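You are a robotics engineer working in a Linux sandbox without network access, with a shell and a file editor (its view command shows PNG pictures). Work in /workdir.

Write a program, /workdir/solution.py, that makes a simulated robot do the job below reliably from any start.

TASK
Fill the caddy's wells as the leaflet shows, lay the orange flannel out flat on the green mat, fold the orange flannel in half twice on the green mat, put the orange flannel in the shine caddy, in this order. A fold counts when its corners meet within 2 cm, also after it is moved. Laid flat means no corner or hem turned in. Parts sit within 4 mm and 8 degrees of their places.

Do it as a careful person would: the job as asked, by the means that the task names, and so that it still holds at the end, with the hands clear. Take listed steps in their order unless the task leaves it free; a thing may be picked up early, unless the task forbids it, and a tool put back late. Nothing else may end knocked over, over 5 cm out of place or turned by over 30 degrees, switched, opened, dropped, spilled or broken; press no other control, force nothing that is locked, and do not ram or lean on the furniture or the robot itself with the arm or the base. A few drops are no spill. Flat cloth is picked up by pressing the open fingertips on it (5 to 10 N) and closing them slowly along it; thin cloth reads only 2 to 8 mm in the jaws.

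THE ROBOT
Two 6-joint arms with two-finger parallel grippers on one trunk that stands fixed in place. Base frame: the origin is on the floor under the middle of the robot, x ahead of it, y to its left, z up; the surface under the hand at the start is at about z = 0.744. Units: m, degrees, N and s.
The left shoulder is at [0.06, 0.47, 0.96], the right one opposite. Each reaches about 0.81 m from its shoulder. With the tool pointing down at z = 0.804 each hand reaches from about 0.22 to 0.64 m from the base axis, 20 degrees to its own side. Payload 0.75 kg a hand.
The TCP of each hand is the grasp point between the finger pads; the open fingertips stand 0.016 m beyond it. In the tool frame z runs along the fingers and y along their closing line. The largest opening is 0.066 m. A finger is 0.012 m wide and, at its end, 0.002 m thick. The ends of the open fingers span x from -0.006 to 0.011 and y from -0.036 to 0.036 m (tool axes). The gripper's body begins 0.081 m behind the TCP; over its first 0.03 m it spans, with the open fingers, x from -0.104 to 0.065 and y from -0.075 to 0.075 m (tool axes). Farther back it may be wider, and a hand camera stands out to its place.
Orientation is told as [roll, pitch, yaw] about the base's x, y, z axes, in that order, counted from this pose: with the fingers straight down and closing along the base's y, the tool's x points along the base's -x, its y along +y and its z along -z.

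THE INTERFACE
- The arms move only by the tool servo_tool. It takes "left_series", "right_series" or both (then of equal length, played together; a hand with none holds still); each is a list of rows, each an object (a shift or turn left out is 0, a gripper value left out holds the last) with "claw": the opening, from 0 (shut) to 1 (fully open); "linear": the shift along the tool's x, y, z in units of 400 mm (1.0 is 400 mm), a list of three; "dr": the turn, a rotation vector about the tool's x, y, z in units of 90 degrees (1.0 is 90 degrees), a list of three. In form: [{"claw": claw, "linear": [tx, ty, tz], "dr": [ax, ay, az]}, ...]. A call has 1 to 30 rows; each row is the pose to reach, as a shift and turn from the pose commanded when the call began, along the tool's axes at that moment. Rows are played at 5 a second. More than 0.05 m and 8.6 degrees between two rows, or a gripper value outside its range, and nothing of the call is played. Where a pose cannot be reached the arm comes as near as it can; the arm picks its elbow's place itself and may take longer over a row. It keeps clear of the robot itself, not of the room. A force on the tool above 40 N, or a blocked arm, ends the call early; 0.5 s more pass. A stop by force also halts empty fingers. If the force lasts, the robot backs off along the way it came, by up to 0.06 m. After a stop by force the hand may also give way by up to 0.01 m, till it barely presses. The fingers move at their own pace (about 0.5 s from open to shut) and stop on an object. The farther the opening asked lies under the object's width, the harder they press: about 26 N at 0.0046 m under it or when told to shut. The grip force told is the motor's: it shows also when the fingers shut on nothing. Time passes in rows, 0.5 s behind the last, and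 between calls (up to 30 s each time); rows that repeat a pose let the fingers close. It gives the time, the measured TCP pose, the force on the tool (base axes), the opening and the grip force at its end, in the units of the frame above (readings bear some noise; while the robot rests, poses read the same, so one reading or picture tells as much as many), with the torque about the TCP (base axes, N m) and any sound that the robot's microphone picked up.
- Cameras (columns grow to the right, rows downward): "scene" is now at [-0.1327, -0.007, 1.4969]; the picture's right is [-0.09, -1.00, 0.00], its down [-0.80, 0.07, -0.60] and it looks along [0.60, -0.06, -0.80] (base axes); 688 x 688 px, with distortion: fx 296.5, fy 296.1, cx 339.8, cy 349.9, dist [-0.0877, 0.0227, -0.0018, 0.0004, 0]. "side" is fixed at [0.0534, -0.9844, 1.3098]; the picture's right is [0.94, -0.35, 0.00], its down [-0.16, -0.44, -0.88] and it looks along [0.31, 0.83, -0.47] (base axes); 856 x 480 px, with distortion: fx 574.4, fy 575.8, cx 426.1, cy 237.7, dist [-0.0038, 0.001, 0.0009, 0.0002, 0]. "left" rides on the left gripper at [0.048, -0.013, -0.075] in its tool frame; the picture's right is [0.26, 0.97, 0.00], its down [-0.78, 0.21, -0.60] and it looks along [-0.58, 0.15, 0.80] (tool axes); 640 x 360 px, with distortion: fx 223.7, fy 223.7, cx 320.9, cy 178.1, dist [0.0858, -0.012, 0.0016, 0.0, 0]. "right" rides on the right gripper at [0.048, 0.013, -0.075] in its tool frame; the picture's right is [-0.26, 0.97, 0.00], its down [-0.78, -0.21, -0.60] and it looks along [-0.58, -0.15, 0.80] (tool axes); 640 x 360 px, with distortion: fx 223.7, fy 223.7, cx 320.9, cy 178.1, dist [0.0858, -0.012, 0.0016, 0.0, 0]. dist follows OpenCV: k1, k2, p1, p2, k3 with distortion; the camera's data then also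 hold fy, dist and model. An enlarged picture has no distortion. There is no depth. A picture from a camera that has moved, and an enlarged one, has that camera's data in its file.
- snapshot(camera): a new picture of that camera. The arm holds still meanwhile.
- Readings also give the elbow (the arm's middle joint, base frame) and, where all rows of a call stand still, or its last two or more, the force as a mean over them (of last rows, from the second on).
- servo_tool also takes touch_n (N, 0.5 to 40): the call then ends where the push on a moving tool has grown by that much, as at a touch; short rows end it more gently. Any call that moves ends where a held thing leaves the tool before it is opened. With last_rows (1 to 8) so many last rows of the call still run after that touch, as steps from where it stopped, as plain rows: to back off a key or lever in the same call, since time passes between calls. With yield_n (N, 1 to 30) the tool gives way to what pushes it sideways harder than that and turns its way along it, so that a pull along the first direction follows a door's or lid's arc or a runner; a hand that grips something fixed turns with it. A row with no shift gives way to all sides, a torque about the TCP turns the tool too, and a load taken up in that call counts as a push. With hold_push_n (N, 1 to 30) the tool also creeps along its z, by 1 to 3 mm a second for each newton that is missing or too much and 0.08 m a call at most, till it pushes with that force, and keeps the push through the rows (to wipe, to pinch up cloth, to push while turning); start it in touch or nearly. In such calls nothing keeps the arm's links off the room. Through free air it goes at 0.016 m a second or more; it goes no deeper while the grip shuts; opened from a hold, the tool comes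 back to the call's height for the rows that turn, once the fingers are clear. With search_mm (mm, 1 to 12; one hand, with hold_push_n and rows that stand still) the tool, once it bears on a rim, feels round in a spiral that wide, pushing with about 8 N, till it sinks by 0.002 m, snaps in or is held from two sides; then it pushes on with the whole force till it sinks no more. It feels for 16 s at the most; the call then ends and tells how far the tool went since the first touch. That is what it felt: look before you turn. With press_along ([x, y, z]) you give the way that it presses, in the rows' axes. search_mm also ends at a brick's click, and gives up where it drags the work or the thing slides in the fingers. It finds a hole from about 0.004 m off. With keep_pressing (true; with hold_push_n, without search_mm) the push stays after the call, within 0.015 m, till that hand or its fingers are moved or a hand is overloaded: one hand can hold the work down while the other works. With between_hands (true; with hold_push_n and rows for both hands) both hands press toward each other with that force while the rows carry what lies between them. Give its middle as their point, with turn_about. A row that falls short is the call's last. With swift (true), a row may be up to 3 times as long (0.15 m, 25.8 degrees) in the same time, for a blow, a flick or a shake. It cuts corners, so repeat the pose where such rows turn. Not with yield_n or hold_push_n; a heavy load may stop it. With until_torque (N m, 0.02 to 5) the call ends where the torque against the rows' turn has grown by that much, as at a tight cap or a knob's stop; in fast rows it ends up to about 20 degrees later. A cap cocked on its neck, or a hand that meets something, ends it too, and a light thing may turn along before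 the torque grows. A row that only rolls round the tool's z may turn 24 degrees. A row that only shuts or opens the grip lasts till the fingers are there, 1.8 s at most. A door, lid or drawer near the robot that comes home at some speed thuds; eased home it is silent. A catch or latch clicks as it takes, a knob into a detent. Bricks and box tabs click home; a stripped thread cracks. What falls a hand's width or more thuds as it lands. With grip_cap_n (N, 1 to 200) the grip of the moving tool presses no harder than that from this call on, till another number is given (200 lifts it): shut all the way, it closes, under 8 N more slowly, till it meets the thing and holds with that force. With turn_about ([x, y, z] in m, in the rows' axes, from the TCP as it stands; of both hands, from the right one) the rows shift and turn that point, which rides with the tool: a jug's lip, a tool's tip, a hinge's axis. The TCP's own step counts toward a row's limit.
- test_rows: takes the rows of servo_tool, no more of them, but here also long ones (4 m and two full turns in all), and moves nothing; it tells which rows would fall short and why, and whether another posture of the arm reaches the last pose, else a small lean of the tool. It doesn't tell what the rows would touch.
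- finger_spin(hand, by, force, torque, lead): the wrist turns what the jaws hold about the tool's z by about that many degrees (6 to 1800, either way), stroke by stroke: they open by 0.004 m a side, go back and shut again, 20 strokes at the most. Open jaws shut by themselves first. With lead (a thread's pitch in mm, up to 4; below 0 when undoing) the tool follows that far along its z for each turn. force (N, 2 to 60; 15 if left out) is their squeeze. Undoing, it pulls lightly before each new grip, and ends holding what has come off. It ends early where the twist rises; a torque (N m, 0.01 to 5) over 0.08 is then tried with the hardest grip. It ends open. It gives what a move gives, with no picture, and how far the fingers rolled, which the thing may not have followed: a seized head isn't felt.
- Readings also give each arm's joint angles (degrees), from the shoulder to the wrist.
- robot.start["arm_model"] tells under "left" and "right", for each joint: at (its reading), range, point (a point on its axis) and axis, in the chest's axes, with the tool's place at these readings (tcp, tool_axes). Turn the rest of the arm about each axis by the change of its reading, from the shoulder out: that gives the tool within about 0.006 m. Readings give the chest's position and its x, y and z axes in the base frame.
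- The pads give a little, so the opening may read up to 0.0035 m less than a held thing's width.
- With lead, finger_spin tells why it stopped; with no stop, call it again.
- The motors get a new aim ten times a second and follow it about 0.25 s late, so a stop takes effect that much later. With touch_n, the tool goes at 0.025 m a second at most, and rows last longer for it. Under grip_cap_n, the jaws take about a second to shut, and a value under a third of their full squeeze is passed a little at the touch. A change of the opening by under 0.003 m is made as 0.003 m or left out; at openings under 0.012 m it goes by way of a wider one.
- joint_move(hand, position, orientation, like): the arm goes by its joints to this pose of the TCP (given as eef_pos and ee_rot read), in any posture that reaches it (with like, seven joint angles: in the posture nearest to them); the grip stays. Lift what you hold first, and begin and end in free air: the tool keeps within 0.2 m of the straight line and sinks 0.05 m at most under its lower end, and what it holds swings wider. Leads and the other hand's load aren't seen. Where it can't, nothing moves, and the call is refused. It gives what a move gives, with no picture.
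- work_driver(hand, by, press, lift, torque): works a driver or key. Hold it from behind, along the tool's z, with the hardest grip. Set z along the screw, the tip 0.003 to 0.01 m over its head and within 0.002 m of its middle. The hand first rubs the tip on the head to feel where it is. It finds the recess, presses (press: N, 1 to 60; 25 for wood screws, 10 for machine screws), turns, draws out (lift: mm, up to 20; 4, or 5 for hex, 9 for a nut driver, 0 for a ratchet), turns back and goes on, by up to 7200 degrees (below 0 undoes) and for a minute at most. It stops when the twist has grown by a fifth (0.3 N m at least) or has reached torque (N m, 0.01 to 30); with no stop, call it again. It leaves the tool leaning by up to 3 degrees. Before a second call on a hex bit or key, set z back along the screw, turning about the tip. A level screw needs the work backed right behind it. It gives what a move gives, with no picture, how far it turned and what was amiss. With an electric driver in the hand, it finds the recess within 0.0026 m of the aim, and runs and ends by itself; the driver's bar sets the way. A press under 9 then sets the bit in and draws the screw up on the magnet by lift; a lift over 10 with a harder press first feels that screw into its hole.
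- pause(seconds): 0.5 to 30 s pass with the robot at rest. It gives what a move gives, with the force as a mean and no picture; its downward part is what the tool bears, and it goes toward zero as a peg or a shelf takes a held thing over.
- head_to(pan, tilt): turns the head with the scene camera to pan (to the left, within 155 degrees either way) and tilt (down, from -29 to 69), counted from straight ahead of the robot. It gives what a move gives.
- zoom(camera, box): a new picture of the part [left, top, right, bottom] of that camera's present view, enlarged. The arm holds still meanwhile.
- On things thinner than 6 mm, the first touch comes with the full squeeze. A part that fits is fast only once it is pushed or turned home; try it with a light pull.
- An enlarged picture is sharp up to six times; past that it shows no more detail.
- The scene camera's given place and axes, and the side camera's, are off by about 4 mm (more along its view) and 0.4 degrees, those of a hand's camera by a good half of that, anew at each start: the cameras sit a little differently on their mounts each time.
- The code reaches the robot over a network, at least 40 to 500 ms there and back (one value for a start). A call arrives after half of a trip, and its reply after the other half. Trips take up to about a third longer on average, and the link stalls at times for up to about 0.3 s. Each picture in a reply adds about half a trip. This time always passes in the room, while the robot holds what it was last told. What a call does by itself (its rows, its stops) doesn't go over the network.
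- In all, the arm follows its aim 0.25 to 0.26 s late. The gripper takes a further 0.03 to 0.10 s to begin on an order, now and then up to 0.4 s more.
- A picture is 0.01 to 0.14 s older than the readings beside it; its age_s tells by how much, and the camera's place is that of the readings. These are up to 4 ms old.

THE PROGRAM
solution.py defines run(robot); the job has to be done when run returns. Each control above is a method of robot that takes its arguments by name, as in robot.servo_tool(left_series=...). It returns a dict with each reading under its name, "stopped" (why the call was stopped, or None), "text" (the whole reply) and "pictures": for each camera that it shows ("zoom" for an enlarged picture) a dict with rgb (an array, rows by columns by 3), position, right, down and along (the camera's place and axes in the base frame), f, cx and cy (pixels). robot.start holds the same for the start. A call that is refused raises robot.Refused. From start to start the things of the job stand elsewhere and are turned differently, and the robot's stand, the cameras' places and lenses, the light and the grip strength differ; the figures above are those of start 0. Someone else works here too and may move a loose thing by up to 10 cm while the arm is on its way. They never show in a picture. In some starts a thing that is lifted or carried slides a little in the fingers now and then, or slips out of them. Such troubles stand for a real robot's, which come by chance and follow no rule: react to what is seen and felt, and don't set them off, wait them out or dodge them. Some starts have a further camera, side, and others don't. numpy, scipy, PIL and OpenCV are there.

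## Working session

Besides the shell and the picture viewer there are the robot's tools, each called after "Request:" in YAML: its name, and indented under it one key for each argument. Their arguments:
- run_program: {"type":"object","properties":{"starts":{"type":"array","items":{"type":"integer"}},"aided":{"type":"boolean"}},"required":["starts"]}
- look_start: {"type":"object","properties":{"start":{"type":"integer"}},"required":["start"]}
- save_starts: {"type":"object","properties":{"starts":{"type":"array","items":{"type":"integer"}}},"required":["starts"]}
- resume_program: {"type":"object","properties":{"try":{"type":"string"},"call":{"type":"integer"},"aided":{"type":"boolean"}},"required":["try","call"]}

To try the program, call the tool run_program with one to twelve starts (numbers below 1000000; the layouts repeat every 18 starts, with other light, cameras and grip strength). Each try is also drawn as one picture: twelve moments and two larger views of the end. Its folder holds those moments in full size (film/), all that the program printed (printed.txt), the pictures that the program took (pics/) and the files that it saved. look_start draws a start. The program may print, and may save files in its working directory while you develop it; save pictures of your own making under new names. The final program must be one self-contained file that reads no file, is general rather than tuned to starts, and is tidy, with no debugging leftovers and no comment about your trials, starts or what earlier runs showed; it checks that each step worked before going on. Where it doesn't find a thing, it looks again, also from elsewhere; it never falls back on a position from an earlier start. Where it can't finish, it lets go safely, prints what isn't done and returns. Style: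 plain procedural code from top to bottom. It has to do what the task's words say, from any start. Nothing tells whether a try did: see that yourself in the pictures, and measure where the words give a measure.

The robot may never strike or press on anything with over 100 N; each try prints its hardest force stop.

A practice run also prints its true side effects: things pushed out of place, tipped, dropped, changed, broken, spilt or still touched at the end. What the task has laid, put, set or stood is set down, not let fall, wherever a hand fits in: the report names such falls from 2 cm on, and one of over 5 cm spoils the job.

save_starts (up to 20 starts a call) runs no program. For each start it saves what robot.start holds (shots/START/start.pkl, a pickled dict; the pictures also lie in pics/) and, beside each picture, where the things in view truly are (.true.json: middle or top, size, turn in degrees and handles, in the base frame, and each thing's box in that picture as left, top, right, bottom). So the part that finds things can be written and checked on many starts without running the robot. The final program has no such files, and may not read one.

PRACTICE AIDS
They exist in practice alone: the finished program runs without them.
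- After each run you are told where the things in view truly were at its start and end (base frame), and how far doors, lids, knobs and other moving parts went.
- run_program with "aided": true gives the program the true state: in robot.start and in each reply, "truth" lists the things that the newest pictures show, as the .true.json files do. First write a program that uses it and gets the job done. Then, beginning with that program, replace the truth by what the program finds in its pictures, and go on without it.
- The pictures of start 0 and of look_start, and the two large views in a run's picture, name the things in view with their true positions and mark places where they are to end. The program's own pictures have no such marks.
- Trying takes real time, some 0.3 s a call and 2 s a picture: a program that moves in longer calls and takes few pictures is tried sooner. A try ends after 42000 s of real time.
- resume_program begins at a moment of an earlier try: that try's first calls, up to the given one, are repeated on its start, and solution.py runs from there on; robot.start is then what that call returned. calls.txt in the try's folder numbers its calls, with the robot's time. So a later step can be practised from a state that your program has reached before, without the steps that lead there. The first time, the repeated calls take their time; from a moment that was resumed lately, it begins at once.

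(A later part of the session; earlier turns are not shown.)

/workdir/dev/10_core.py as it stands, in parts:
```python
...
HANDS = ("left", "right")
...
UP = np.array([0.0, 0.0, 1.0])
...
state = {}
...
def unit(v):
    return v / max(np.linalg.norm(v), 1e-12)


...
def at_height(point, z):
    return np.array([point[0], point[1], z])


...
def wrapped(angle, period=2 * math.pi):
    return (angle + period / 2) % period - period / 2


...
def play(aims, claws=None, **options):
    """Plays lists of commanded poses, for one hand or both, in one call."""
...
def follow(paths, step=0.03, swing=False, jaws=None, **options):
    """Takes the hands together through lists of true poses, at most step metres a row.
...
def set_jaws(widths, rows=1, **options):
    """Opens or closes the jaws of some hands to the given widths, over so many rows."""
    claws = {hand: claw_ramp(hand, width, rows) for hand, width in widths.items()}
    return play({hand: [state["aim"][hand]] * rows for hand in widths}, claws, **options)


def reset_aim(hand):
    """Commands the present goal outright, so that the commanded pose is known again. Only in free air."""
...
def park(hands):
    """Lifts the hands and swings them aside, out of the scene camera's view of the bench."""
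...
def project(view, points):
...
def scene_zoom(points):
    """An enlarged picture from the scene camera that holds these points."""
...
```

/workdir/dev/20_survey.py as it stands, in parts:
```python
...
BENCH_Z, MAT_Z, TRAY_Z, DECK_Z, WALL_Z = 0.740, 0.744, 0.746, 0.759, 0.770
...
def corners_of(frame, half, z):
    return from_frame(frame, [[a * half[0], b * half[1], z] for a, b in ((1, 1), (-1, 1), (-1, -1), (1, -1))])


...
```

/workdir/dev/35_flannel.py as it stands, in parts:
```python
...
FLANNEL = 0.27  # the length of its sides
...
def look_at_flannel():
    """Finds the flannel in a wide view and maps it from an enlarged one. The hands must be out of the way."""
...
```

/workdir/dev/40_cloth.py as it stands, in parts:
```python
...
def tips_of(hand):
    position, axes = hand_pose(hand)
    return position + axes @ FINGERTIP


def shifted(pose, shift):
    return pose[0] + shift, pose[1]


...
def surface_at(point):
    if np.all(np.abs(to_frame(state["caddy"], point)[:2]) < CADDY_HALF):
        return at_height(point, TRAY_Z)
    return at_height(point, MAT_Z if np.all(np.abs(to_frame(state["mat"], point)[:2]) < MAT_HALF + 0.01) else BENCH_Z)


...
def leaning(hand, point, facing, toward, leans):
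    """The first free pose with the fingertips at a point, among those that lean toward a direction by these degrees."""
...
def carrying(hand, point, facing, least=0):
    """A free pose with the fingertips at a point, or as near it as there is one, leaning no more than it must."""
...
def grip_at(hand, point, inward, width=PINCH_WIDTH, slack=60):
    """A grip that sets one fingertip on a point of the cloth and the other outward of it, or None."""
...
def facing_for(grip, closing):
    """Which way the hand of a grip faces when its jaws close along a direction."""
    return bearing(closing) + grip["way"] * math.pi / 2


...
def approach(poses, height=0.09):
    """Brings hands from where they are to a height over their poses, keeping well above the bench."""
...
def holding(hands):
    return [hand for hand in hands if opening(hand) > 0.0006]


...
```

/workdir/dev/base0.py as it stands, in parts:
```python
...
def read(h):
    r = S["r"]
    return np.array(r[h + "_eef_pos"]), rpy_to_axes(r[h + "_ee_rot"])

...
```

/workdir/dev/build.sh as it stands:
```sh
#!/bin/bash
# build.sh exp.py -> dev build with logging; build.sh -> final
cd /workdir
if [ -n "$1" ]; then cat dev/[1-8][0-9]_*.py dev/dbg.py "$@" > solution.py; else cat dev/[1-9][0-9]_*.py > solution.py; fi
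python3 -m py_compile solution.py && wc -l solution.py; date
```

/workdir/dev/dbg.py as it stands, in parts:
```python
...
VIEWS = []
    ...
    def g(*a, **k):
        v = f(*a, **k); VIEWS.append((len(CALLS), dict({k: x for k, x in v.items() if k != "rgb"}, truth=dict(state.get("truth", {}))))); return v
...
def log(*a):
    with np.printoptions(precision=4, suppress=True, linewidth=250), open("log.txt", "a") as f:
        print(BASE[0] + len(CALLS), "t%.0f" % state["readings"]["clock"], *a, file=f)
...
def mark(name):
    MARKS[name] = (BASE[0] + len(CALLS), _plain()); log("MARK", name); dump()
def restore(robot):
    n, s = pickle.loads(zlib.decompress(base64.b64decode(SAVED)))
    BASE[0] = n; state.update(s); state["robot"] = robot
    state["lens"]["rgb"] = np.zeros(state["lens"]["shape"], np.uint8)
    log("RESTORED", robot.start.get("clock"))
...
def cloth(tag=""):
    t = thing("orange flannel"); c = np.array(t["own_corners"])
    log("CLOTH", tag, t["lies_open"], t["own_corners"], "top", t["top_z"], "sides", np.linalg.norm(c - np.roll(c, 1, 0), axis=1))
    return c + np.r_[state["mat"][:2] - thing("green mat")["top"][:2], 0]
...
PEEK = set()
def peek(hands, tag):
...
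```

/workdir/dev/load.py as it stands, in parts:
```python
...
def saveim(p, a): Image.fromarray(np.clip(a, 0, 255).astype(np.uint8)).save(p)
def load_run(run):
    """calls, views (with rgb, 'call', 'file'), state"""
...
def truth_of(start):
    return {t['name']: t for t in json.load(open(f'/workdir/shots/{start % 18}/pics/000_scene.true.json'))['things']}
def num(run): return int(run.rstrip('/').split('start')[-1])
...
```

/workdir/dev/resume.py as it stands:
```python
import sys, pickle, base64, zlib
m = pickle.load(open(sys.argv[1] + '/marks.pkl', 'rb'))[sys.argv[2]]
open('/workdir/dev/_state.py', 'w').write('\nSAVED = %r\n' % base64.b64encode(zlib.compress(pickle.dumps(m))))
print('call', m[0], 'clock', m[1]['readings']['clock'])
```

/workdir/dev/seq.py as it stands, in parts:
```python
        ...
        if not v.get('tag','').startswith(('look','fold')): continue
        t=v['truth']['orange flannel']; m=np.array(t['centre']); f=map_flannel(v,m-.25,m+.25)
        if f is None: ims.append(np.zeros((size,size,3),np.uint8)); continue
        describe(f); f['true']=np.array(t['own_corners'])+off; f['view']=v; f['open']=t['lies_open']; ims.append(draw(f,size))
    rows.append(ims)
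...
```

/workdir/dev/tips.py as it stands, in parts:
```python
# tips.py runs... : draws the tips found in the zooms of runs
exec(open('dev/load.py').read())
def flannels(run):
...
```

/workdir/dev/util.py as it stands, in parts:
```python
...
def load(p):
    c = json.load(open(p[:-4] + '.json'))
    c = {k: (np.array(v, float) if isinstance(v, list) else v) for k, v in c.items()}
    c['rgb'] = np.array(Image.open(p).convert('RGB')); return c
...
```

View /workdir/pics/m1.png

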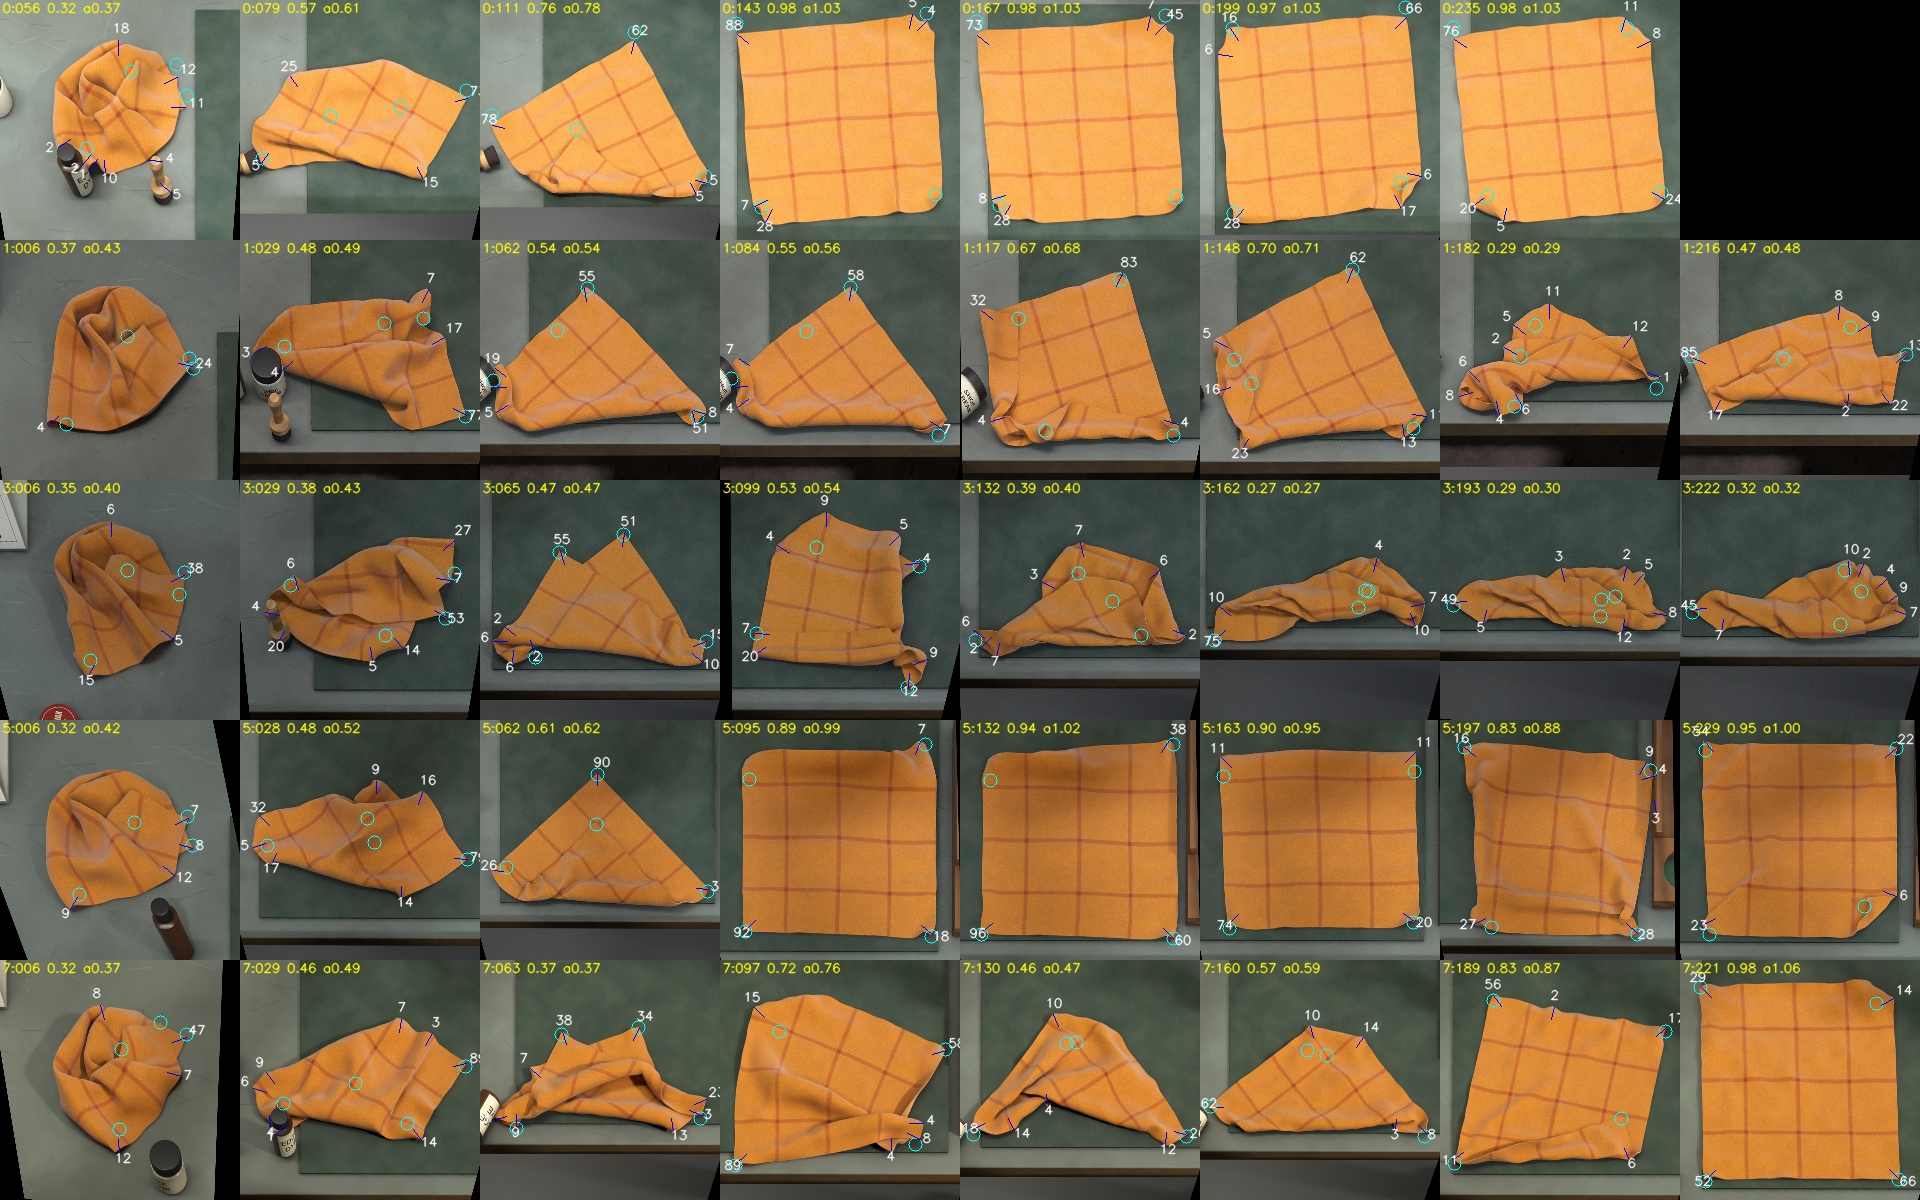

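View /workdir/pics/m.png

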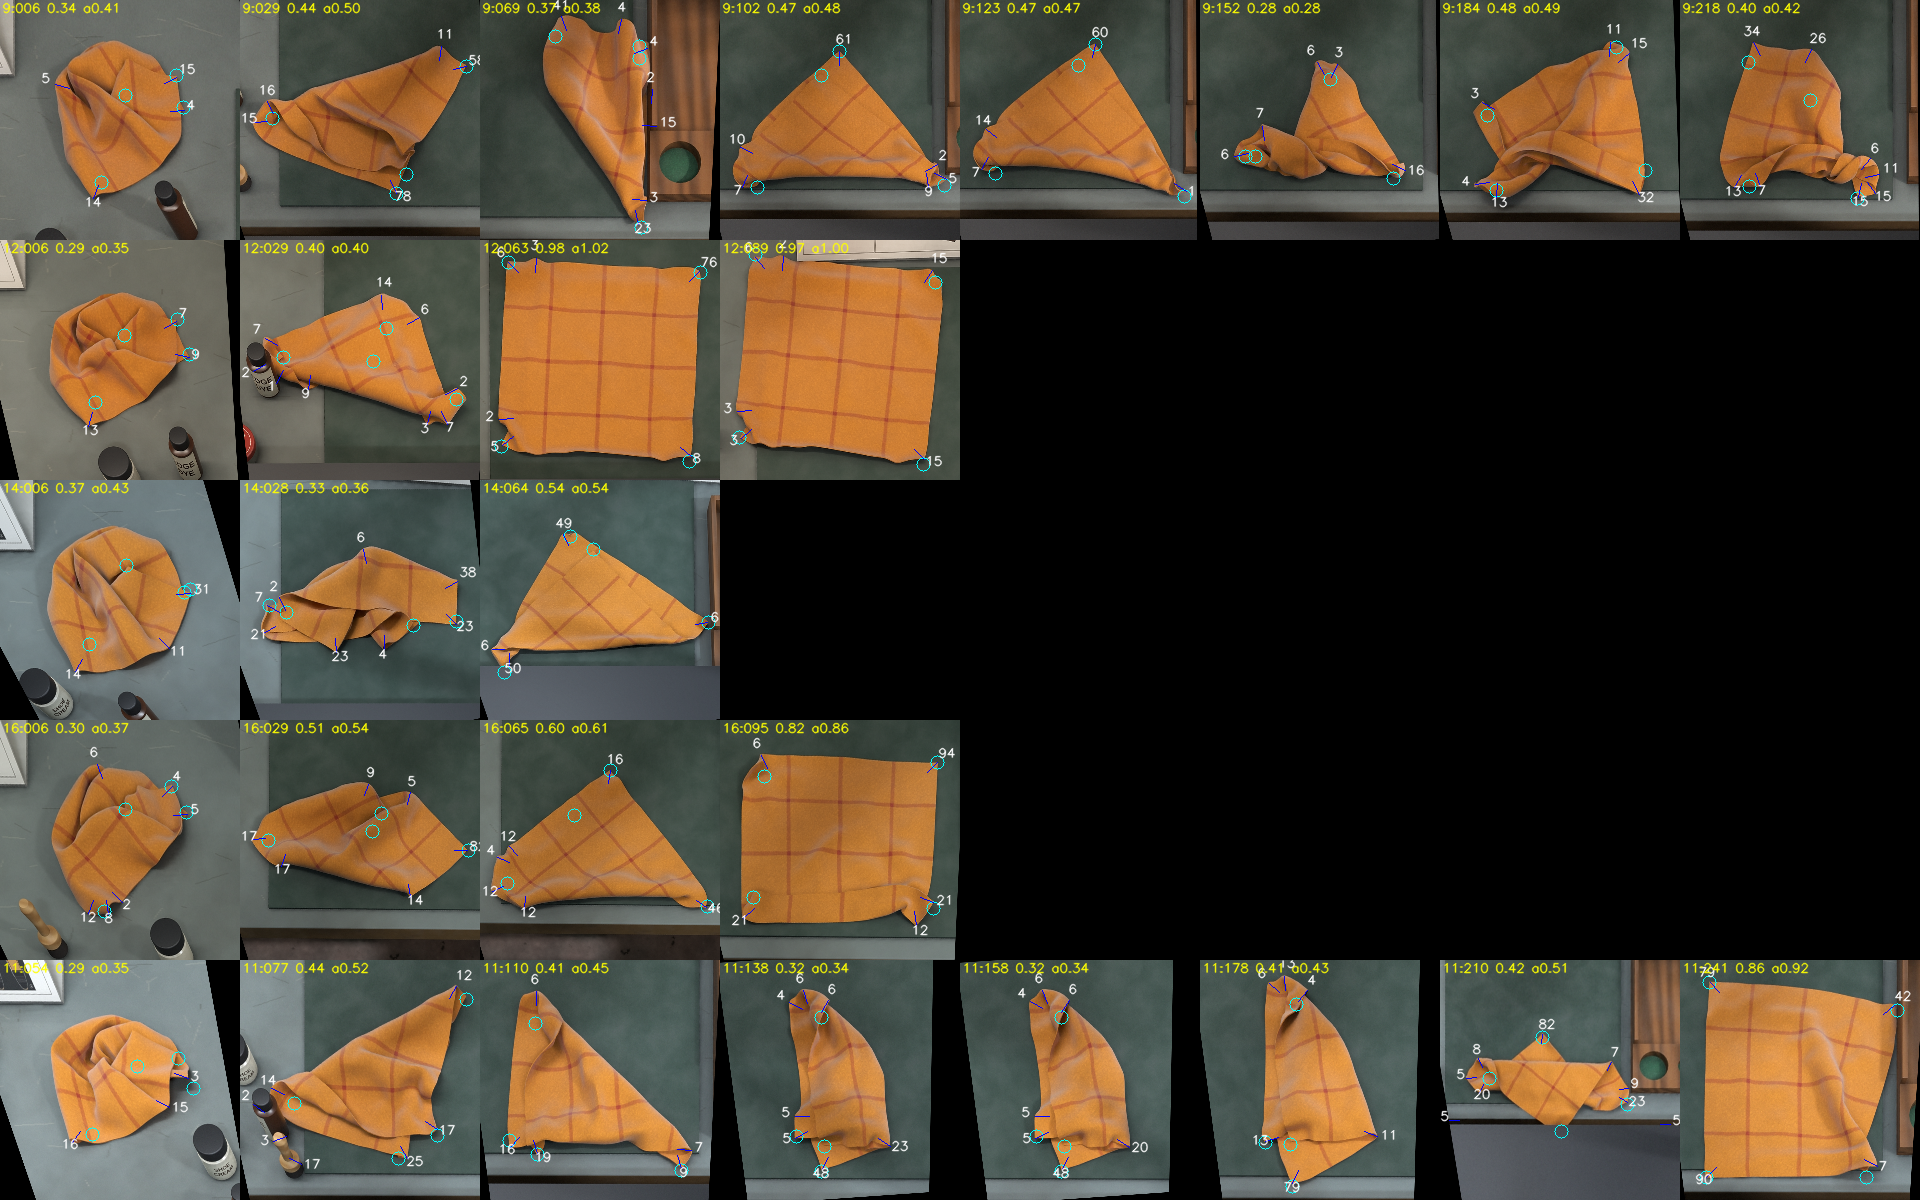

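```bash
cd /workdir && grep -h STOPPED runs/009_start*/log.txt | cut -c1-220; cat > dev/peeks.py <<'E'
# peeks.py cols width tags(comma) run:from-to ... : montage of tagged views
exec(open('dev/load.py').read())
cols,w,tags=int(sys.argv[1]),int(sys.argv[2]),sys.argv[3].split(','); ims=[]
for a in sys.argv[4:]:
    run,_,rng=a.partition(':'); lo,hi=map(int,rng.split('-')) if rng else (0,1e9)
    calls,views,st=load_run(run)
    for v in views:
        n=int(os.path.basename(v['file']).split('_')[0])
        if lo<=n<=hi and v.get('tag','').startswith(tuple(tags)):
            im=v['rgb']; h=int(w*im.shape[0]/im.shape[1]); im=cv2.resize(im,(w,h),interpolation=cv2.INTER_AREA)
            cv2.putText(im,'%d:%d %s'%(num(run),n,v['tag']),(2,12),0,.42,(255,255,0),1,cv2.LINE_AA); ims.append(im)
rows=[ims[i:i+cols] for i in range(0,len(ims),cols)]; out=[]
for r in rows:
    h=max(i.shape[0] for i in r); row=np.zeros((h,w*cols,3),np.uint8)
    for j,i in enumerate(r): row[:i.shape[0],j*w:j*w+w]=i
    out.append(row)
saveim('pics/m.png',np.vstack(out))
E
python3 dev/peeks.py 6 300 up,laid,swept runs/009_start0:112-143 runs/009_start0:168-240 runs/009_start5:96-163 runs/009_start7:190-222; python3 - <<'E'
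exec(open('/workdir/dev/load.py').read())
for s in (0,1,3,5,7,9,11,12,14,16):
    st=pickle.load(open(f'/workdir/runs/009_start{s}/log.pkl','rb'))[2]; t=truth_of(s)
    print(s, st['mat'][:2]-t['green mat']['top'][:2], st['mat'][2].round(3), st['caddy'][:2]-t['shine caddy']['centre'][:2] if 'shine caddy' in t else st['caddy'], st['scene errors'])
E
```

```text
103 t168 STOPPED servo_tool stopped in row 6 (right hand): the force on the tool passed its limit at 40 N (the readings are from after the stop) (hand on the other arm); the comm
110 t177 STOPPED servo_tool stopped in row 2 (left hand): the arm was blocked (hand on the other arm); the commanded pose is now the measured one
125 t195 STOPPED joint_move stopped (right hand): the force on the tool passed its limit at 40 N (the readings are from after the stop) (hand on the other arm); the commanded pos
59 t118 STOPPED joint_move stopped (left hand): the held thing left the tool; the commanded pose is now the measured one
65 t118 STOPPED servo_tool stopped in row 6 (right hand): the force on the tool passed its limit at 44 N (the readings are from after the stop); the commanded pose is now the me
67 t124 STOPPED servo_tool stopped in row 4 (left hand): the force on the tool passed its limit at 40 N (the readings are from after the stop); the commanded pose is now the mea
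64 t115 STOPPED servo_tool stopped in row 17 (right hand): the arm was blocked (hand on the other arm); the commanded pose is now the measured one
164 t306 STOPPED servo_tool stopped in row 15 (left hand): the force on the tool passed its limit at 40 N (the readings are from after the stop) (hand on the other arm); the comm
0 [0.0109 0.0005] 0.002 [ 0.3814 -0.4603  0.0012] [ 0.     -0.      0.0045  0.0026  0.0012 -0.    ]
1 [0.0003 0.0025] 0.004 [0.0014 0.0018] [-0.     -0.      0.0011  0.0109  0.0034 -0.    ]
3 [0.0032 0.0043] 0.002 [ 0.4382 -0.4063  0.0003] [ 0.      0.      0.0016  0.0022 -0.0025 -0.    ]
5 [0.0001 0.    ] -0.002 [-0.0008 -0.0003] [ 0.     -0.      0.0007 -0.0071 -0.0057 -0.    ]
7 [-0.0038  0.0053] -0.001 [-0.0045  0.0044] [ 0.      0.     -0.003   0.0041  0.0044  0.    ]
9 [-0.0038  0.0005] 0.001 [-0.0038  0.0003] [-0.     -0.     -0.0057  0.0038  0.004   0.    ]
11 [-0.0046  0.0025] -0.001 [ 0.4298 -0.3079 -0.0022] [ 0.      0.     -0.0003  0.007  -0.0016  0.    ]
12 [-0.0025  0.0042] 0.005 [ 0.3856 -0.4063  0.005 ] [-0.     -0.     -0.0012  0.0079  0.0015 -0.    ]
14 [-0.0022  0.0016] 0.002 [-0.0059  0.0015] [ 0.     -0.     -0.0068 -0.0006  0.0047 -0.    ]
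16 [0.0028 0.0012] -0.006 [0.0003 0.0009] [ 0.     -0.      0.0051 -0.004  -0.0035 -0.    ]
```

View /workdir/pics/m.png

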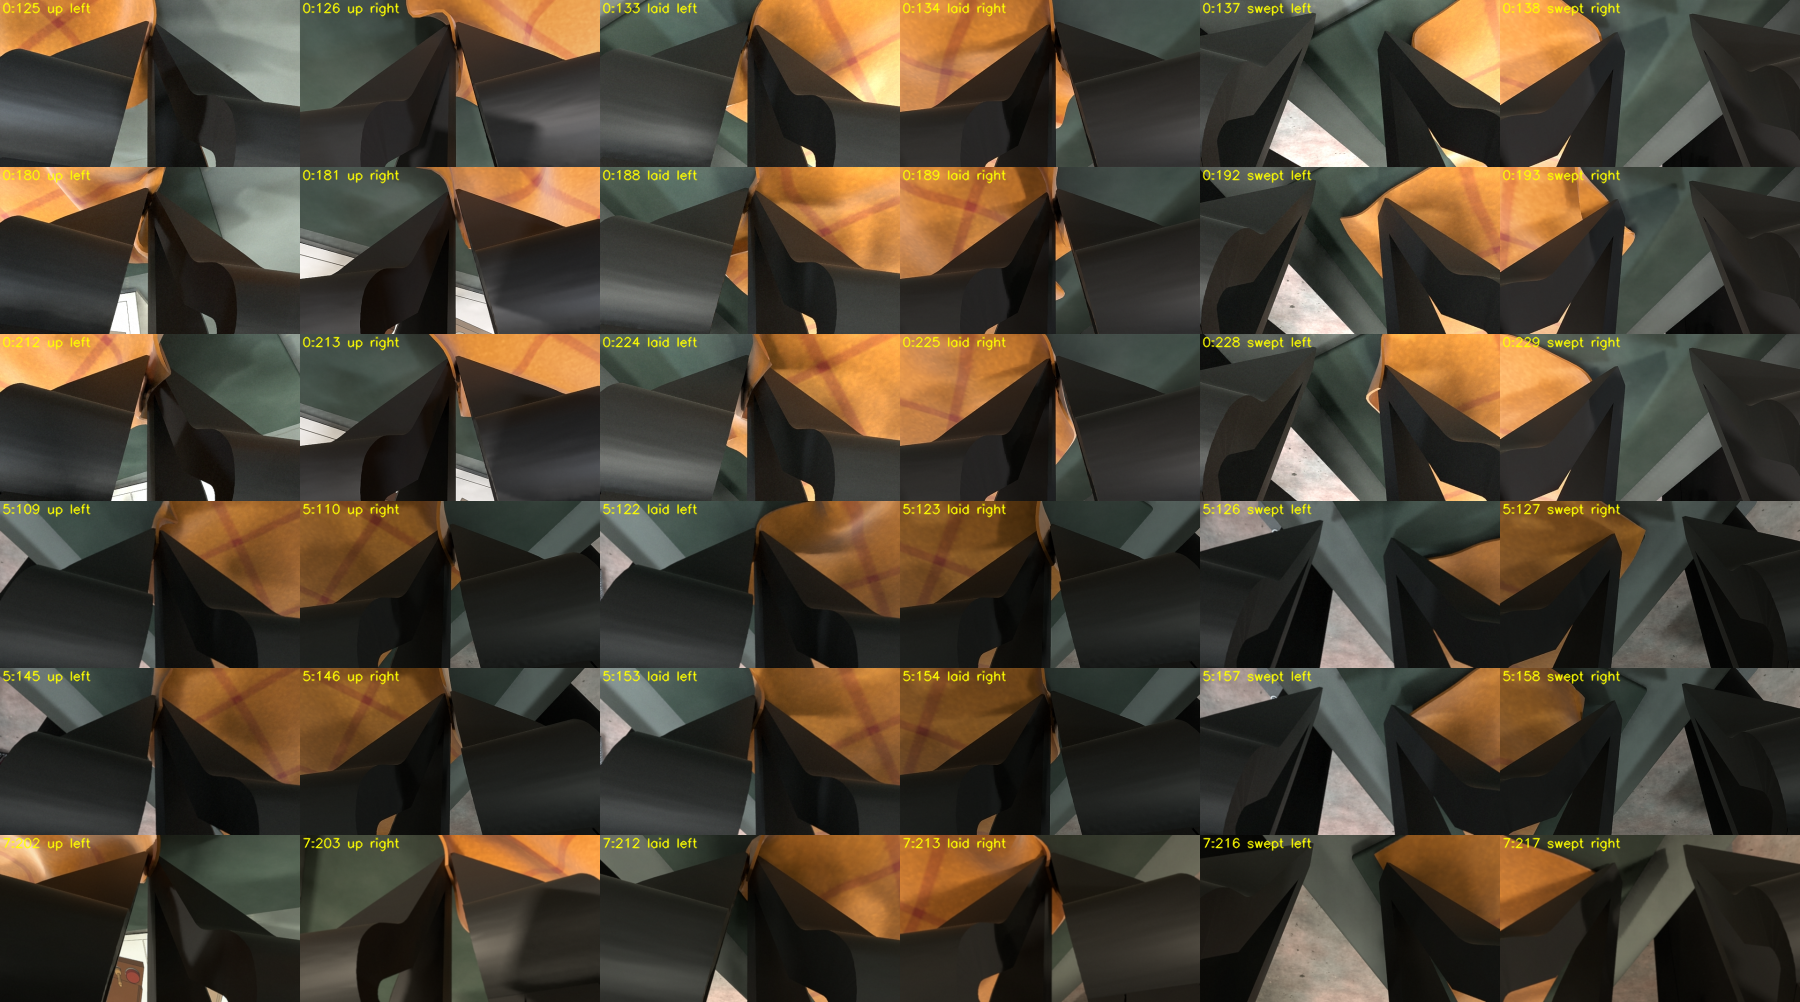

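```bash
cd /workdir && cat > dev/corners.py <<'E'
# corners.py run:filenum ... : enlarged crops round the true corners
exec(open('dev/load.py').read())
rows=[]
for a in sys.argv[1:]:
    run,_,ns=a.partition(':'); calls,views,st=load_run(run); state.update(st)
    off=np.r_[st['caddy'][:2]+[.01,.325]-truth_of(num(run))['green mat']['top'][:2],0]
    for n in ns.split(','):
        v=[v for v in views if int(os.path.basename(v['file']).split('_')[0])==int(n)][0]
        c=np.array(v['truth']['orange flannel']['own_corners'])+off; ims=[]
        for p in c[np.argsort(np.arctan2(*(c-c.mean(0))[:,1::-1].T))]:
            u=project(v,p); s=np.linalg.norm(project(v,p+[0,.04,0])-u); k=110/s
            im=cv2.warpAffine(v['rgb'],np.array([[k,0,110-k*u[0]],[0,k,110-k*u[1]]]),(220,220),flags=cv2.INTER_CUBIC)
            cv2.circle(im,(110,110),3,(0,255,255),1); cv2.putText(im,'%d:%s x%.2f z%d'%(num(run),n,p[0],(p[2]-.744)*1000),(2,12),0,.42,(255,255,0),1,cv2.LINE_AA); ims.append(im)
        rows.append(np.hstack(ims))
rows+=[rows[0]*0]*(len(rows)%2)
saveim('pics/m.png',np.vstack([np.hstack(rows[i:i+2]) for i in range(0,len(rows),2)]))
E
python3 dev/corners.py runs/009_start0:143,167,199,235 runs/009_start5:95,132,163,229 runs/009_start7:221 runs/009_start12:63
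```

```text
(no output)
```

View /workdir/pics/m.png

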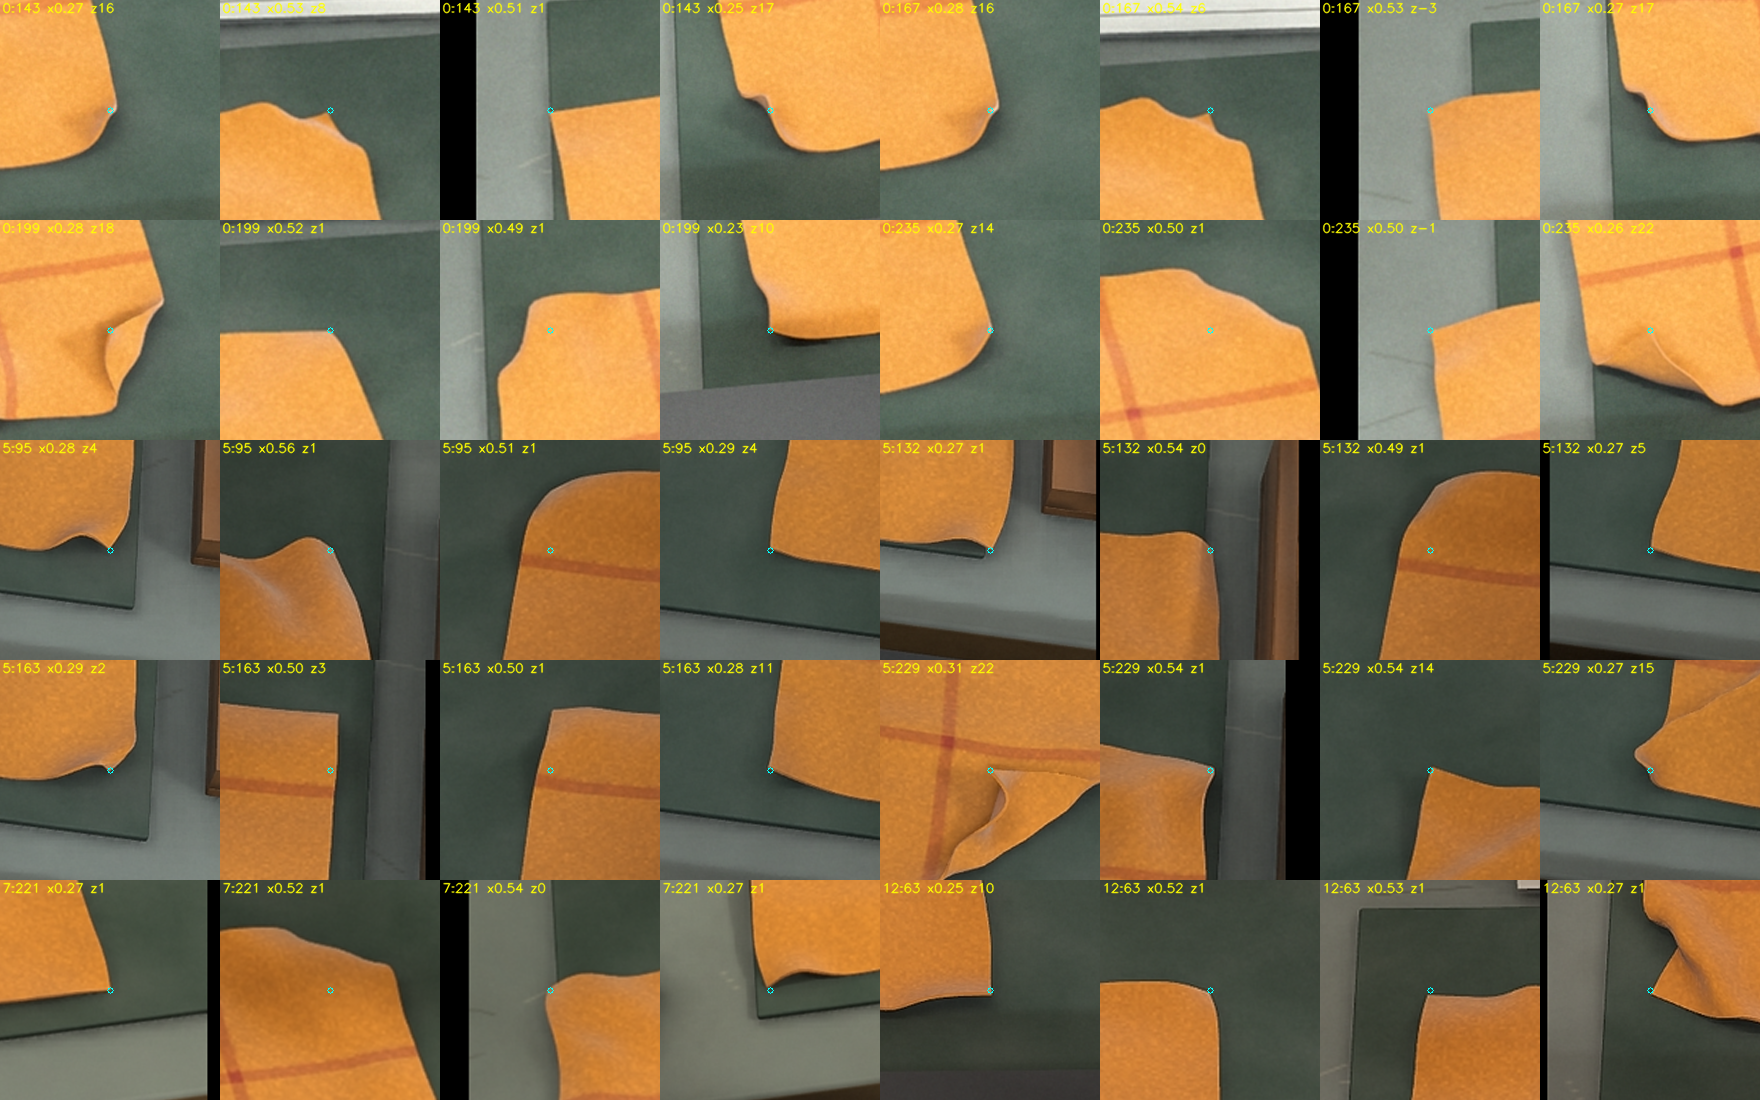

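```bash
cd /workdir && tail -22 runs/009_start12/log.txt | cut -c1-230; grep -E "push|shut| up " runs/009_start0/log.txt | sed -n 16,21p | cut -c1-200; python3 dev/resume.py runs/009_start12 look2; sed -n 52,58p runs/009_start12/calls.txt | cut -c1-200
```

```text
43 t89    laid left [0.2944 0.0459 0.7493] miss [9.5 4.2 3.3] lean 3 Fz -0.8 w 0.0026 8.0
43 t89    laid right [ 0.2971 -0.1439  0.7489] miss [11.3 -5.6  2.9] lean 3 Fz 12.2 w 0.0032 11.2
44 t90    opened left [0.2752 0.0535 0.7502] miss [ 1.1  1.2 -0.8] lean 3 Fz -4.4 w 0.0299 0.0
44 t90    opened right [ 0.2741 -0.151   0.7513] miss [-0.9 -2.   0.3] lean 3 Fz -6.0 w 0.0299 0.1
45 t92    swept left [0.2532 0.0751 0.7545] miss [ 0.4  1.7 -0.5] lean 3 Fz -5.0 w 0.0299 0.1
45 t92    swept right [ 0.2531 -0.172   0.7552] miss [-0.9 -1.6  0.2] lean 3 Fz -4.9 w 0.0299 0.1
49 t100 CLOTH look2 area 1.020 sides [275. 272. 277. 266.] gaps [ 5. 12.  2.  2.] 0.98 [[0.53, 0.068, 0.745], [0.515, -0.203, 0.745], [0.248, -0.188, 0.754], [0.269, 0.078, 0.745]] top 0.755 sides [0.2612 0.2714 0.2676 0.267 ]
49 t100 MARK look2
49 t100 STYLE {'depth': np.float64(0.03), 'depth2': np.float64(0.02), 'rise': np.float64(0.0), 'apex': np.float64(0.7)}
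54 t110    push left [0.5247 0.0663 0.749 ] miss [-1.4 -3.1  5. ] lean 15 Fz 8.4 w 0.0449 0.3
54 t110    push right [ 0.5091 -0.1905  0.7475] miss [-1.1  3.6  3.5] lean 9 Fz 9.1 w 0.0451 0.1
55 t113    shut left [0.5246 0.0538 0.749 ] miss [14.8 -0.3  5. ] lean 15 Fz 8.7 w 0.0015 33.1
55 t113    shut right [ 0.509  -0.1757  0.7476] miss [13.2  1.5  3.6] lean 9 Fz 9.7 w 0.0026 6.7
59 t118 STOPPED joint_move stopped (left hand): the held thing left the tool; the commanded pose is now the measured one
60 t119    up left [0.5043 0.0532 0.7663] miss [ 1.   3.9 -2.7] lean 15 Fz -0.6 w 0.0 26.1
61 t119    up right [ 0.488  -0.1731  0.7676] miss [-1.7 -1.5 -1.4] lean 9 Fz -3.2 w 0.0024 6.5
64 t123    opened left [0.5213 0.056  0.7494] miss [ 0.6 -8.2  2.3] lean 15 Fz 7.0 w 0.0299 0.0
64 t123    opened right [ 0.5052 -0.1871  0.7485] miss [0.  1.5 1.5] lean 9 Fz 2.5 w 0.0299 0.0
65 t124    swept left [0.5449 0.0799 0.7491] miss [ 1.8 -4.3 -1.9] lean 15 Fz 5.6 w 0.0299 0.1
66 t124    swept right [ 0.5261 -0.2096  0.752 ] miss [0.9 1.4 1. ] lean 9 Fz 3.0 w 0.0299 0.0
71 t131 CLOTH fold1 area 1.003 sides [278. 263. 273. 270.] gaps [ 6.  9.  6. 13.] 0.97 [[0.593, 0.097, 0.741], [0.553, -0.159, 0.747], [0.295, -0.141, 0.756], [0.334, 0.119, 0.741]] top 0.758 sides [0.2599 0.2592 0.2588 0.2633]
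71 t131 MARK fold1
122 t223    push left [0.5142 0.0412 0.7492] miss [ 0.5 -3.1  5.2] lean 12 Fz 10.1 w 0.0452 0.1
122 t223    push right [ 0.256  -0.0033  0.7447] miss [-2.9 -1.8  0.6] lean 0 Fz 9.4 w 0.0452 0.0
123 t226    shut left [0.5112 0.0268 0.7493] miss [11.4  0.1  5.3] lean 12 Fz 9.2 w 0.0 18.6
123 t226    shut right [ 0.2745 -0.0075  0.7448] miss [-4.6  3.8  0.8] lean 0 Fz 10.0 w 0.0024 8.6
128 t231    up left [0.4989 0.0192 0.7743] miss [ 4.3 -1.4  5.3] lean 12 Fz -4.5 w 0.0 18.5
129 t231    up right [ 0.2862 -0.0137  0.77  ] miss [0.  1.3 1. ] lean 0 Fz -5.1 w 0.0024 7.8
call 49 clock 99.7
52 107.5 s servo_tool
53 108.8 s servo_tool
54 110.2 s servo_tool
55 113.2 s servo_tool
56 114.2 s servo_tool
57 115.6 s servo_tool
58 116.5 s servo_tool
```

```bash
cd /workdir && python3 - <<'E'
import glob,re
rows=[]
for f in sorted(glob.glob('runs/009_start*/log.txt')):
    cur={}
    for l in open(f):
        m=re.match(r'\d+ t\d+\s+(push|shut|up|laid) (\w+) \[(.*?)\] miss \[(.*?)\] lean (\d+) Fz (\S+) w (\S+) (\S+)',l)
        if m:
            cur.setdefault(m[2],{})[m[1]]=(float(m[7]),float(m[8]),int(m[5]),float(m[3].split()[2]))
            if m[1]=='up': rows.append((f[9:17],m[2][0],cur[m[2]]))
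            if m[1]=='push': cur[m[2]]={'push':cur[m[2]]['push']}
import collections
print(len(rows))
c=collections.Counter()
for r in rows:
    d=r[2]
    c[('hard' if d['up'][1]>15 else 'soft', 'held' if d['up'][0]>.001 else 'lost', 'laidlost' if d.get('laid',(1,))[0]<.001 else '')]+=1
    if d['up'][0]<.0019: print(r)
print(c)
import numpy as np
a=np.array([[r[2]['up'][0],r[2]['up'][1],r[2]['push'][2],r[2]['push'][3]] for r in rows])
for lo,hi in((0,5),(5,15),(15,30),(30,50)):
    k=(a[:,2]>=lo)&(a[:,2]<hi); print(lo,hi,k.sum(),np.percentile(a[k,3],[10,50,90]))
print(sorted((w,f) for w,f in a[:,:2].tolist())[::5])
E
cat > dev/e8.py <<'E'

import os
def seen(tag):
    f = look_at_flannel(); VIEWS[-1][1]["tag"] = tag
    c = cloth("%s area %.3f sides %s gaps %s" % (tag, f["area"] / FLANNEL ** 2, np.round(f["sides"] * 1000), np.round(f["gaps"] * 1000))); mark(tag)
    return f, c

def near_look(tag, point, r=0.05):
    scene_zoom(corners_of([point[0], point[1], 0], (r, r), point[2])); VIEWS[-1][1]["tag"] = tag

def pinch2(grips, push=5.0, cap=200):
    set_jaws({hand: grip["width"] for hand, grip in grips.items()}, grip_cap_n=cap)
    approach({hand: grip["pose"] for hand, grip in grips.items()})
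    follow({hand: [shifted(grip["pose"], 0.012 * UP)] for hand, grip in grips.items()}, step=0.025)
    follow({hand: [grip["pose"]] for hand, grip in grips.items()}, step=0.006)
    play({hand: [state["aim"][hand]] * 3 for hand in grips}, hold_push_n=push)
    peek(grips, "push")
    set_jaws({hand: 0.0 for hand in grips}, 6, hold_push_n=push)
    peek(grips, "shut")
    follow({hand: [shifted(grip["pose"], 0.025 * UP + 0.02 * grip["closing"])] for hand, grip in grips.items()}, step=0.012)
    set_jaws({hand: 0.0 for hand in grips})
    for hand in grips:
        reset_aim(hand)
    peek(grips, "up")
    return len(holding(grips)) == len(grips)

def try_fold(flannel, V):
    box = flannel["box"]; pairs = {"left": (0, 1, 3), "right": (3, 2, 0)}; grips = {}; inwards = {}; offs = {}
    for hand, (far, near, other) in pairs.items():
        v = V[hand]; s, a = unit(box[near] - box[far]), unit(box[other] - box[far])
        c = unit(v["c"][0] * s + v["c"][1] * a); offs[hand] = v["L"] * (-v["c"][0] * s + v["c"][1] * a) / np.hypot(*v["c"]) + v["e"] * a
        grips[hand] = grip_at(hand, box[far] + v["L"] * c + v["e"] * a, c, v["w"])
        inwards[hand] = unit(-v["c"][0] * s + v["c"][1] * a)
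    log("GRIPS", [(g["closing"], g["cost"]) for g in grips.values()])
    PEEK.update(["up"])
    pinch2(grips, cap=V["cap"])
    c = cloth("lifted")
    paths = {}
    for hand, grip in grips.items():
        near = c[np.argmin(np.linalg.norm(c - box[pairs[hand][1]], axis=1))]
        start, end = surface_at(grip["point"]), at_height(near + offs[hand] - V[hand].get("over", 0) * inwards[hand], MAT_Z + V[hand]["z"])
        first = facing_for(grip, grip["closing"]); swing = wrapped(facing_for(grip, -inwards[hand]) - first)
        height = V["apex"] * np.linalg.norm(end - start) / 2
        paths[hand] = []
        for share, rise in ((0.2, 0.52), (0.4, 0.93), (0.5, 1.0), (0.6, 0.93), (0.8, 0.5), (0.93, 0.2), (1.0, 0.0)):
            point = start + share * (end - start) + rise * height * UP
            tilt = int(V[hand]["tilt"] * np.clip(share * 2.5 - 1, 0, 1))
            pose = leaning(hand, point, first + swing * share, inwards[hand], range(tilt, 0, -3)) if tilt else None
            paths[hand].append(pose or carrying(hand, point, first + swing * share))
    follow({hand: path[:3] for hand, path in paths.items()}, step=0.018)
    for hand in HANDS: near_look("apex " + hand, tips_of(hand))
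    follow({hand: path[3:] for hand, path in paths.items()}, step=0.015)
    peek(grips, "laid"); cloth("laid")
    for hand in HANDS: near_look("laid " + hand, tips_of(hand))
    poses = {hand: state["goal"][hand] for hand in HANDS}
    follow({hand: [shifted(poses[hand], -V[hand]["open"] / 2 * inwards[hand])] for hand in HANDS}, step=0.004, jaws=V["left"]["open"])
    peek(grips, "opened"); cloth("opened")
    follow({hand: [shifted(poses[hand], -(V[hand]["open"] / 2 + 0.04) * inwards[hand] + V[hand]["rise"] * UP)] for hand in HANDS}, step=0.01)
    peek(grips, "swept")
    follow({hand: [shifted(state["goal"][hand], 0.09 * UP)] for hand in HANDS})
    park(HANDS)
    f, c = seen("fold1")
    for hand in HANDS: near_look("end " + hand, box[pairs[hand][1]] + [0.015, 0, 0])

@guarded
def run(robot):
    restore(robot)
    flannel, c = seen("look")
    try_fold(flannel, VARIANT)
E
cat > dev/_v.py <<'E'

VARIANT = dict(cap=200, apex=0.8,
  left=dict(c=(1, 0), L=0.028, e=0.04, w=0.04, z=0.006, tilt=0, open=0.02, rise=0.004),
  right=dict(c=(1, 0), L=0.028, e=0.04, w=0.04, z=0.006, tilt=30, open=0.02, rise=0.004))
E
dev/build.sh dev/_state.py dev/_v.py dev/e8.py
```

```text
106
('start0/l', 'l', {'push': (0.0444, 0.2, 0, 0.7466), 'shut': (0.0016, 25.7, 0, 0.7425), 'up': (0.0016, 25.3, 0, 0.7674)})
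('start0/l', 'l', {'push': (0.0452, 0.0, 12, 0.7492), 'shut': (0.0, 18.6, 12, 0.7493), 'up': (0.0, 18.5, 12, 0.7743)})
('start0/l', 'l', {'push': (0.0452, 0.1, 15, 0.7497), 'shut': (0.0016, 25.7, 15, 0.7498), 'up': (0.0016, 25.8, 15, 0.7667), 'laid': (0.0016, 26.0, 3, 0.7481)})
('start1/l', 'l', {'push': (0.0446, 0.1, 0, 0.7432), 'shut': (0.0003, 0.1, 30, 0.7491), 'up': (0.0003, 0.0, 30, 0.7657)})
('start1/l', 'r', {'push': (0.0455, 0.5, 12, 0.7473), 'shut': (0.0017, 13.5, 12, 0.7479), 'up': (0.0017, 13.7, 12, 0.7678), 'laid': (0.0017, 13.7, 15, 0.7471)})
('start11/', 'l', {'push': (0.0451, 0.0, 15, 0.8146), 'shut': (0.0, 23.5, 15, 0.903), 'up': (0.0, 24.0, 7, 0.8623)})
('start11/', 'r', {'push': (0.0451, 0.6, 0, 0.8419), 'shut': (0.0, 23.7, 0, 0.9238), 'up': (0.0, 0.0, 0, 0.8848)})
('start11/', 'l', {'push': (0.0452, 0.2, 15, 0.7485), 'shut': (0.0, 23.0, 15, 0.815), 'up': (0.0, 22.6, 15, 0.7838)})
('start11/', 'r', {'push': (0.0451, 0.0, 0, 0.7503), 'shut': (0.0, 21.7, 0, 0.8277), 'up': (0.0, 20.8, 0, 0.7856)})
('start12/', 'l', {'push': (0.0449, 0.3, 15, 0.749), 'shut': (0.0015, 33.1, 15, 0.749), 'up': (0.0, 26.1, 15, 0.7663)})
('start16/', 'r', {'push': (0.0455, 0.3, 9, 0.7477), 'shut': (0.0017, 33.2, 0, 0.747), 'up': (0.0017, 32.7, 0, 0.7708), 'laid': (0.0017, 32.9, 15, 0.748)})
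('start16/', 'r', {'push': (0.0455, 0.3, 9, 0.7477), 'shut': (0.002, 11.5, 9, 0.748), 'up': (0.0017, 11.8, 9, 0.7676), 'laid': (0.0, 0.0, 10, 0.7471)})
('start5/l', 'l', {'push': (0.045, 0.0, 0, 0.7463), 'shut': (0.0018, 29.2, 0, 0.7468), 'up': (0.0018, 29.2, 0, 0.767), 'laid': (0.0016, 29.0, 3, 0.7475)})
('start5/l', 'l', {'push': (0.0446, 0.1, 0, 0.7463), 'shut': (0.0018, 28.8, 0, 0.7467), 'up': (0.0018, 29.0, 0, 0.7708), 'laid': (0.0018, 29.4, 3, 0.7471)})
('start7/l', 'l', {'push': (0.0455, 0.4, 9, 0.7471), 'shut': (0.0044, 4.9, 0, 0.7422), 'up': (0.0018, 25.0, 0, 0.7647), 'laid': (0.0016, 25.5, 0, 0.7488)})
('start7/l', 'r', {'push': (0.0451, 1.0, 0, 0.7475), 'shut': (0.0016, 25.1, 0, 0.7466), 'up': (0.0016, 25.2, 0, 0.7708), 'laid': (0.0016, 25.1, 0, 0.7469)})
('start9/l', 'l', {'push': (0.0453, 0.4, 33, 0.751), 'shut': (0.0012, 1.6, 0, 0.7466), 'up': (0.0007, 0.0, 0, 0.7703), 'laid': (0.0004, 0.0, 0, 0.7454)})
('start9/l', 'l', {'push': (0.0444, 0.2, 0, 0.748), 'shut': (0.0, 5.3, 12, 0.7476), 'up': (0.0, 5.3, 12, 0.7671)})
('start9/l', 'r', {'push': (0.045, 0.0, 0, 0.7477), 'shut': (0.0018, 23.7, 0, 0.7471), 'up': (0.0018, 24.4, 0, 0.7709), 'laid': (0.0016, 24.2, 0, 0.749)})
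Counter({('soft', 'held', ''): 60, ('hard', 'held', ''): 36, ('hard', 'lost', ''): 5, ('soft', 'lost', ''): 3, ('soft', 'held', 'laidlost'): 1, ('soft', 'lost', 'laidlost'): 1})
0 5 71 [0.7447 0.7467 0.7497]
5 15 18 [0.74592 0.7475  0.74822]
15 30 13 [0.7482  0.749   0.80162]
30 50 4 [0.74937 0.75    0.7507 ]
[(0.0, 0.0), (0.0, 24.0), (0.0016, 25.3), (0.0018, 24.4), (0.0019, 11.3), (0.002, 5.6), (0.002, 23.2), (0.0021, 6.2), (0.0021, 25.2), (0.0023, 5.6), (0.0024, 6.5), (0.0024, 9.2), (0.0024, 11.2), (0.0025, 4.3), (0.0026, 3.8), (0.0026, 7.2), (0.0027, 6.9), (0.0029, 28.1), (0.0031, 11.2), (0.0033, 22.8), (0.004, 24.0), (0.009, 25.3)]
1370 solution.py
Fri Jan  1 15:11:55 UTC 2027
```

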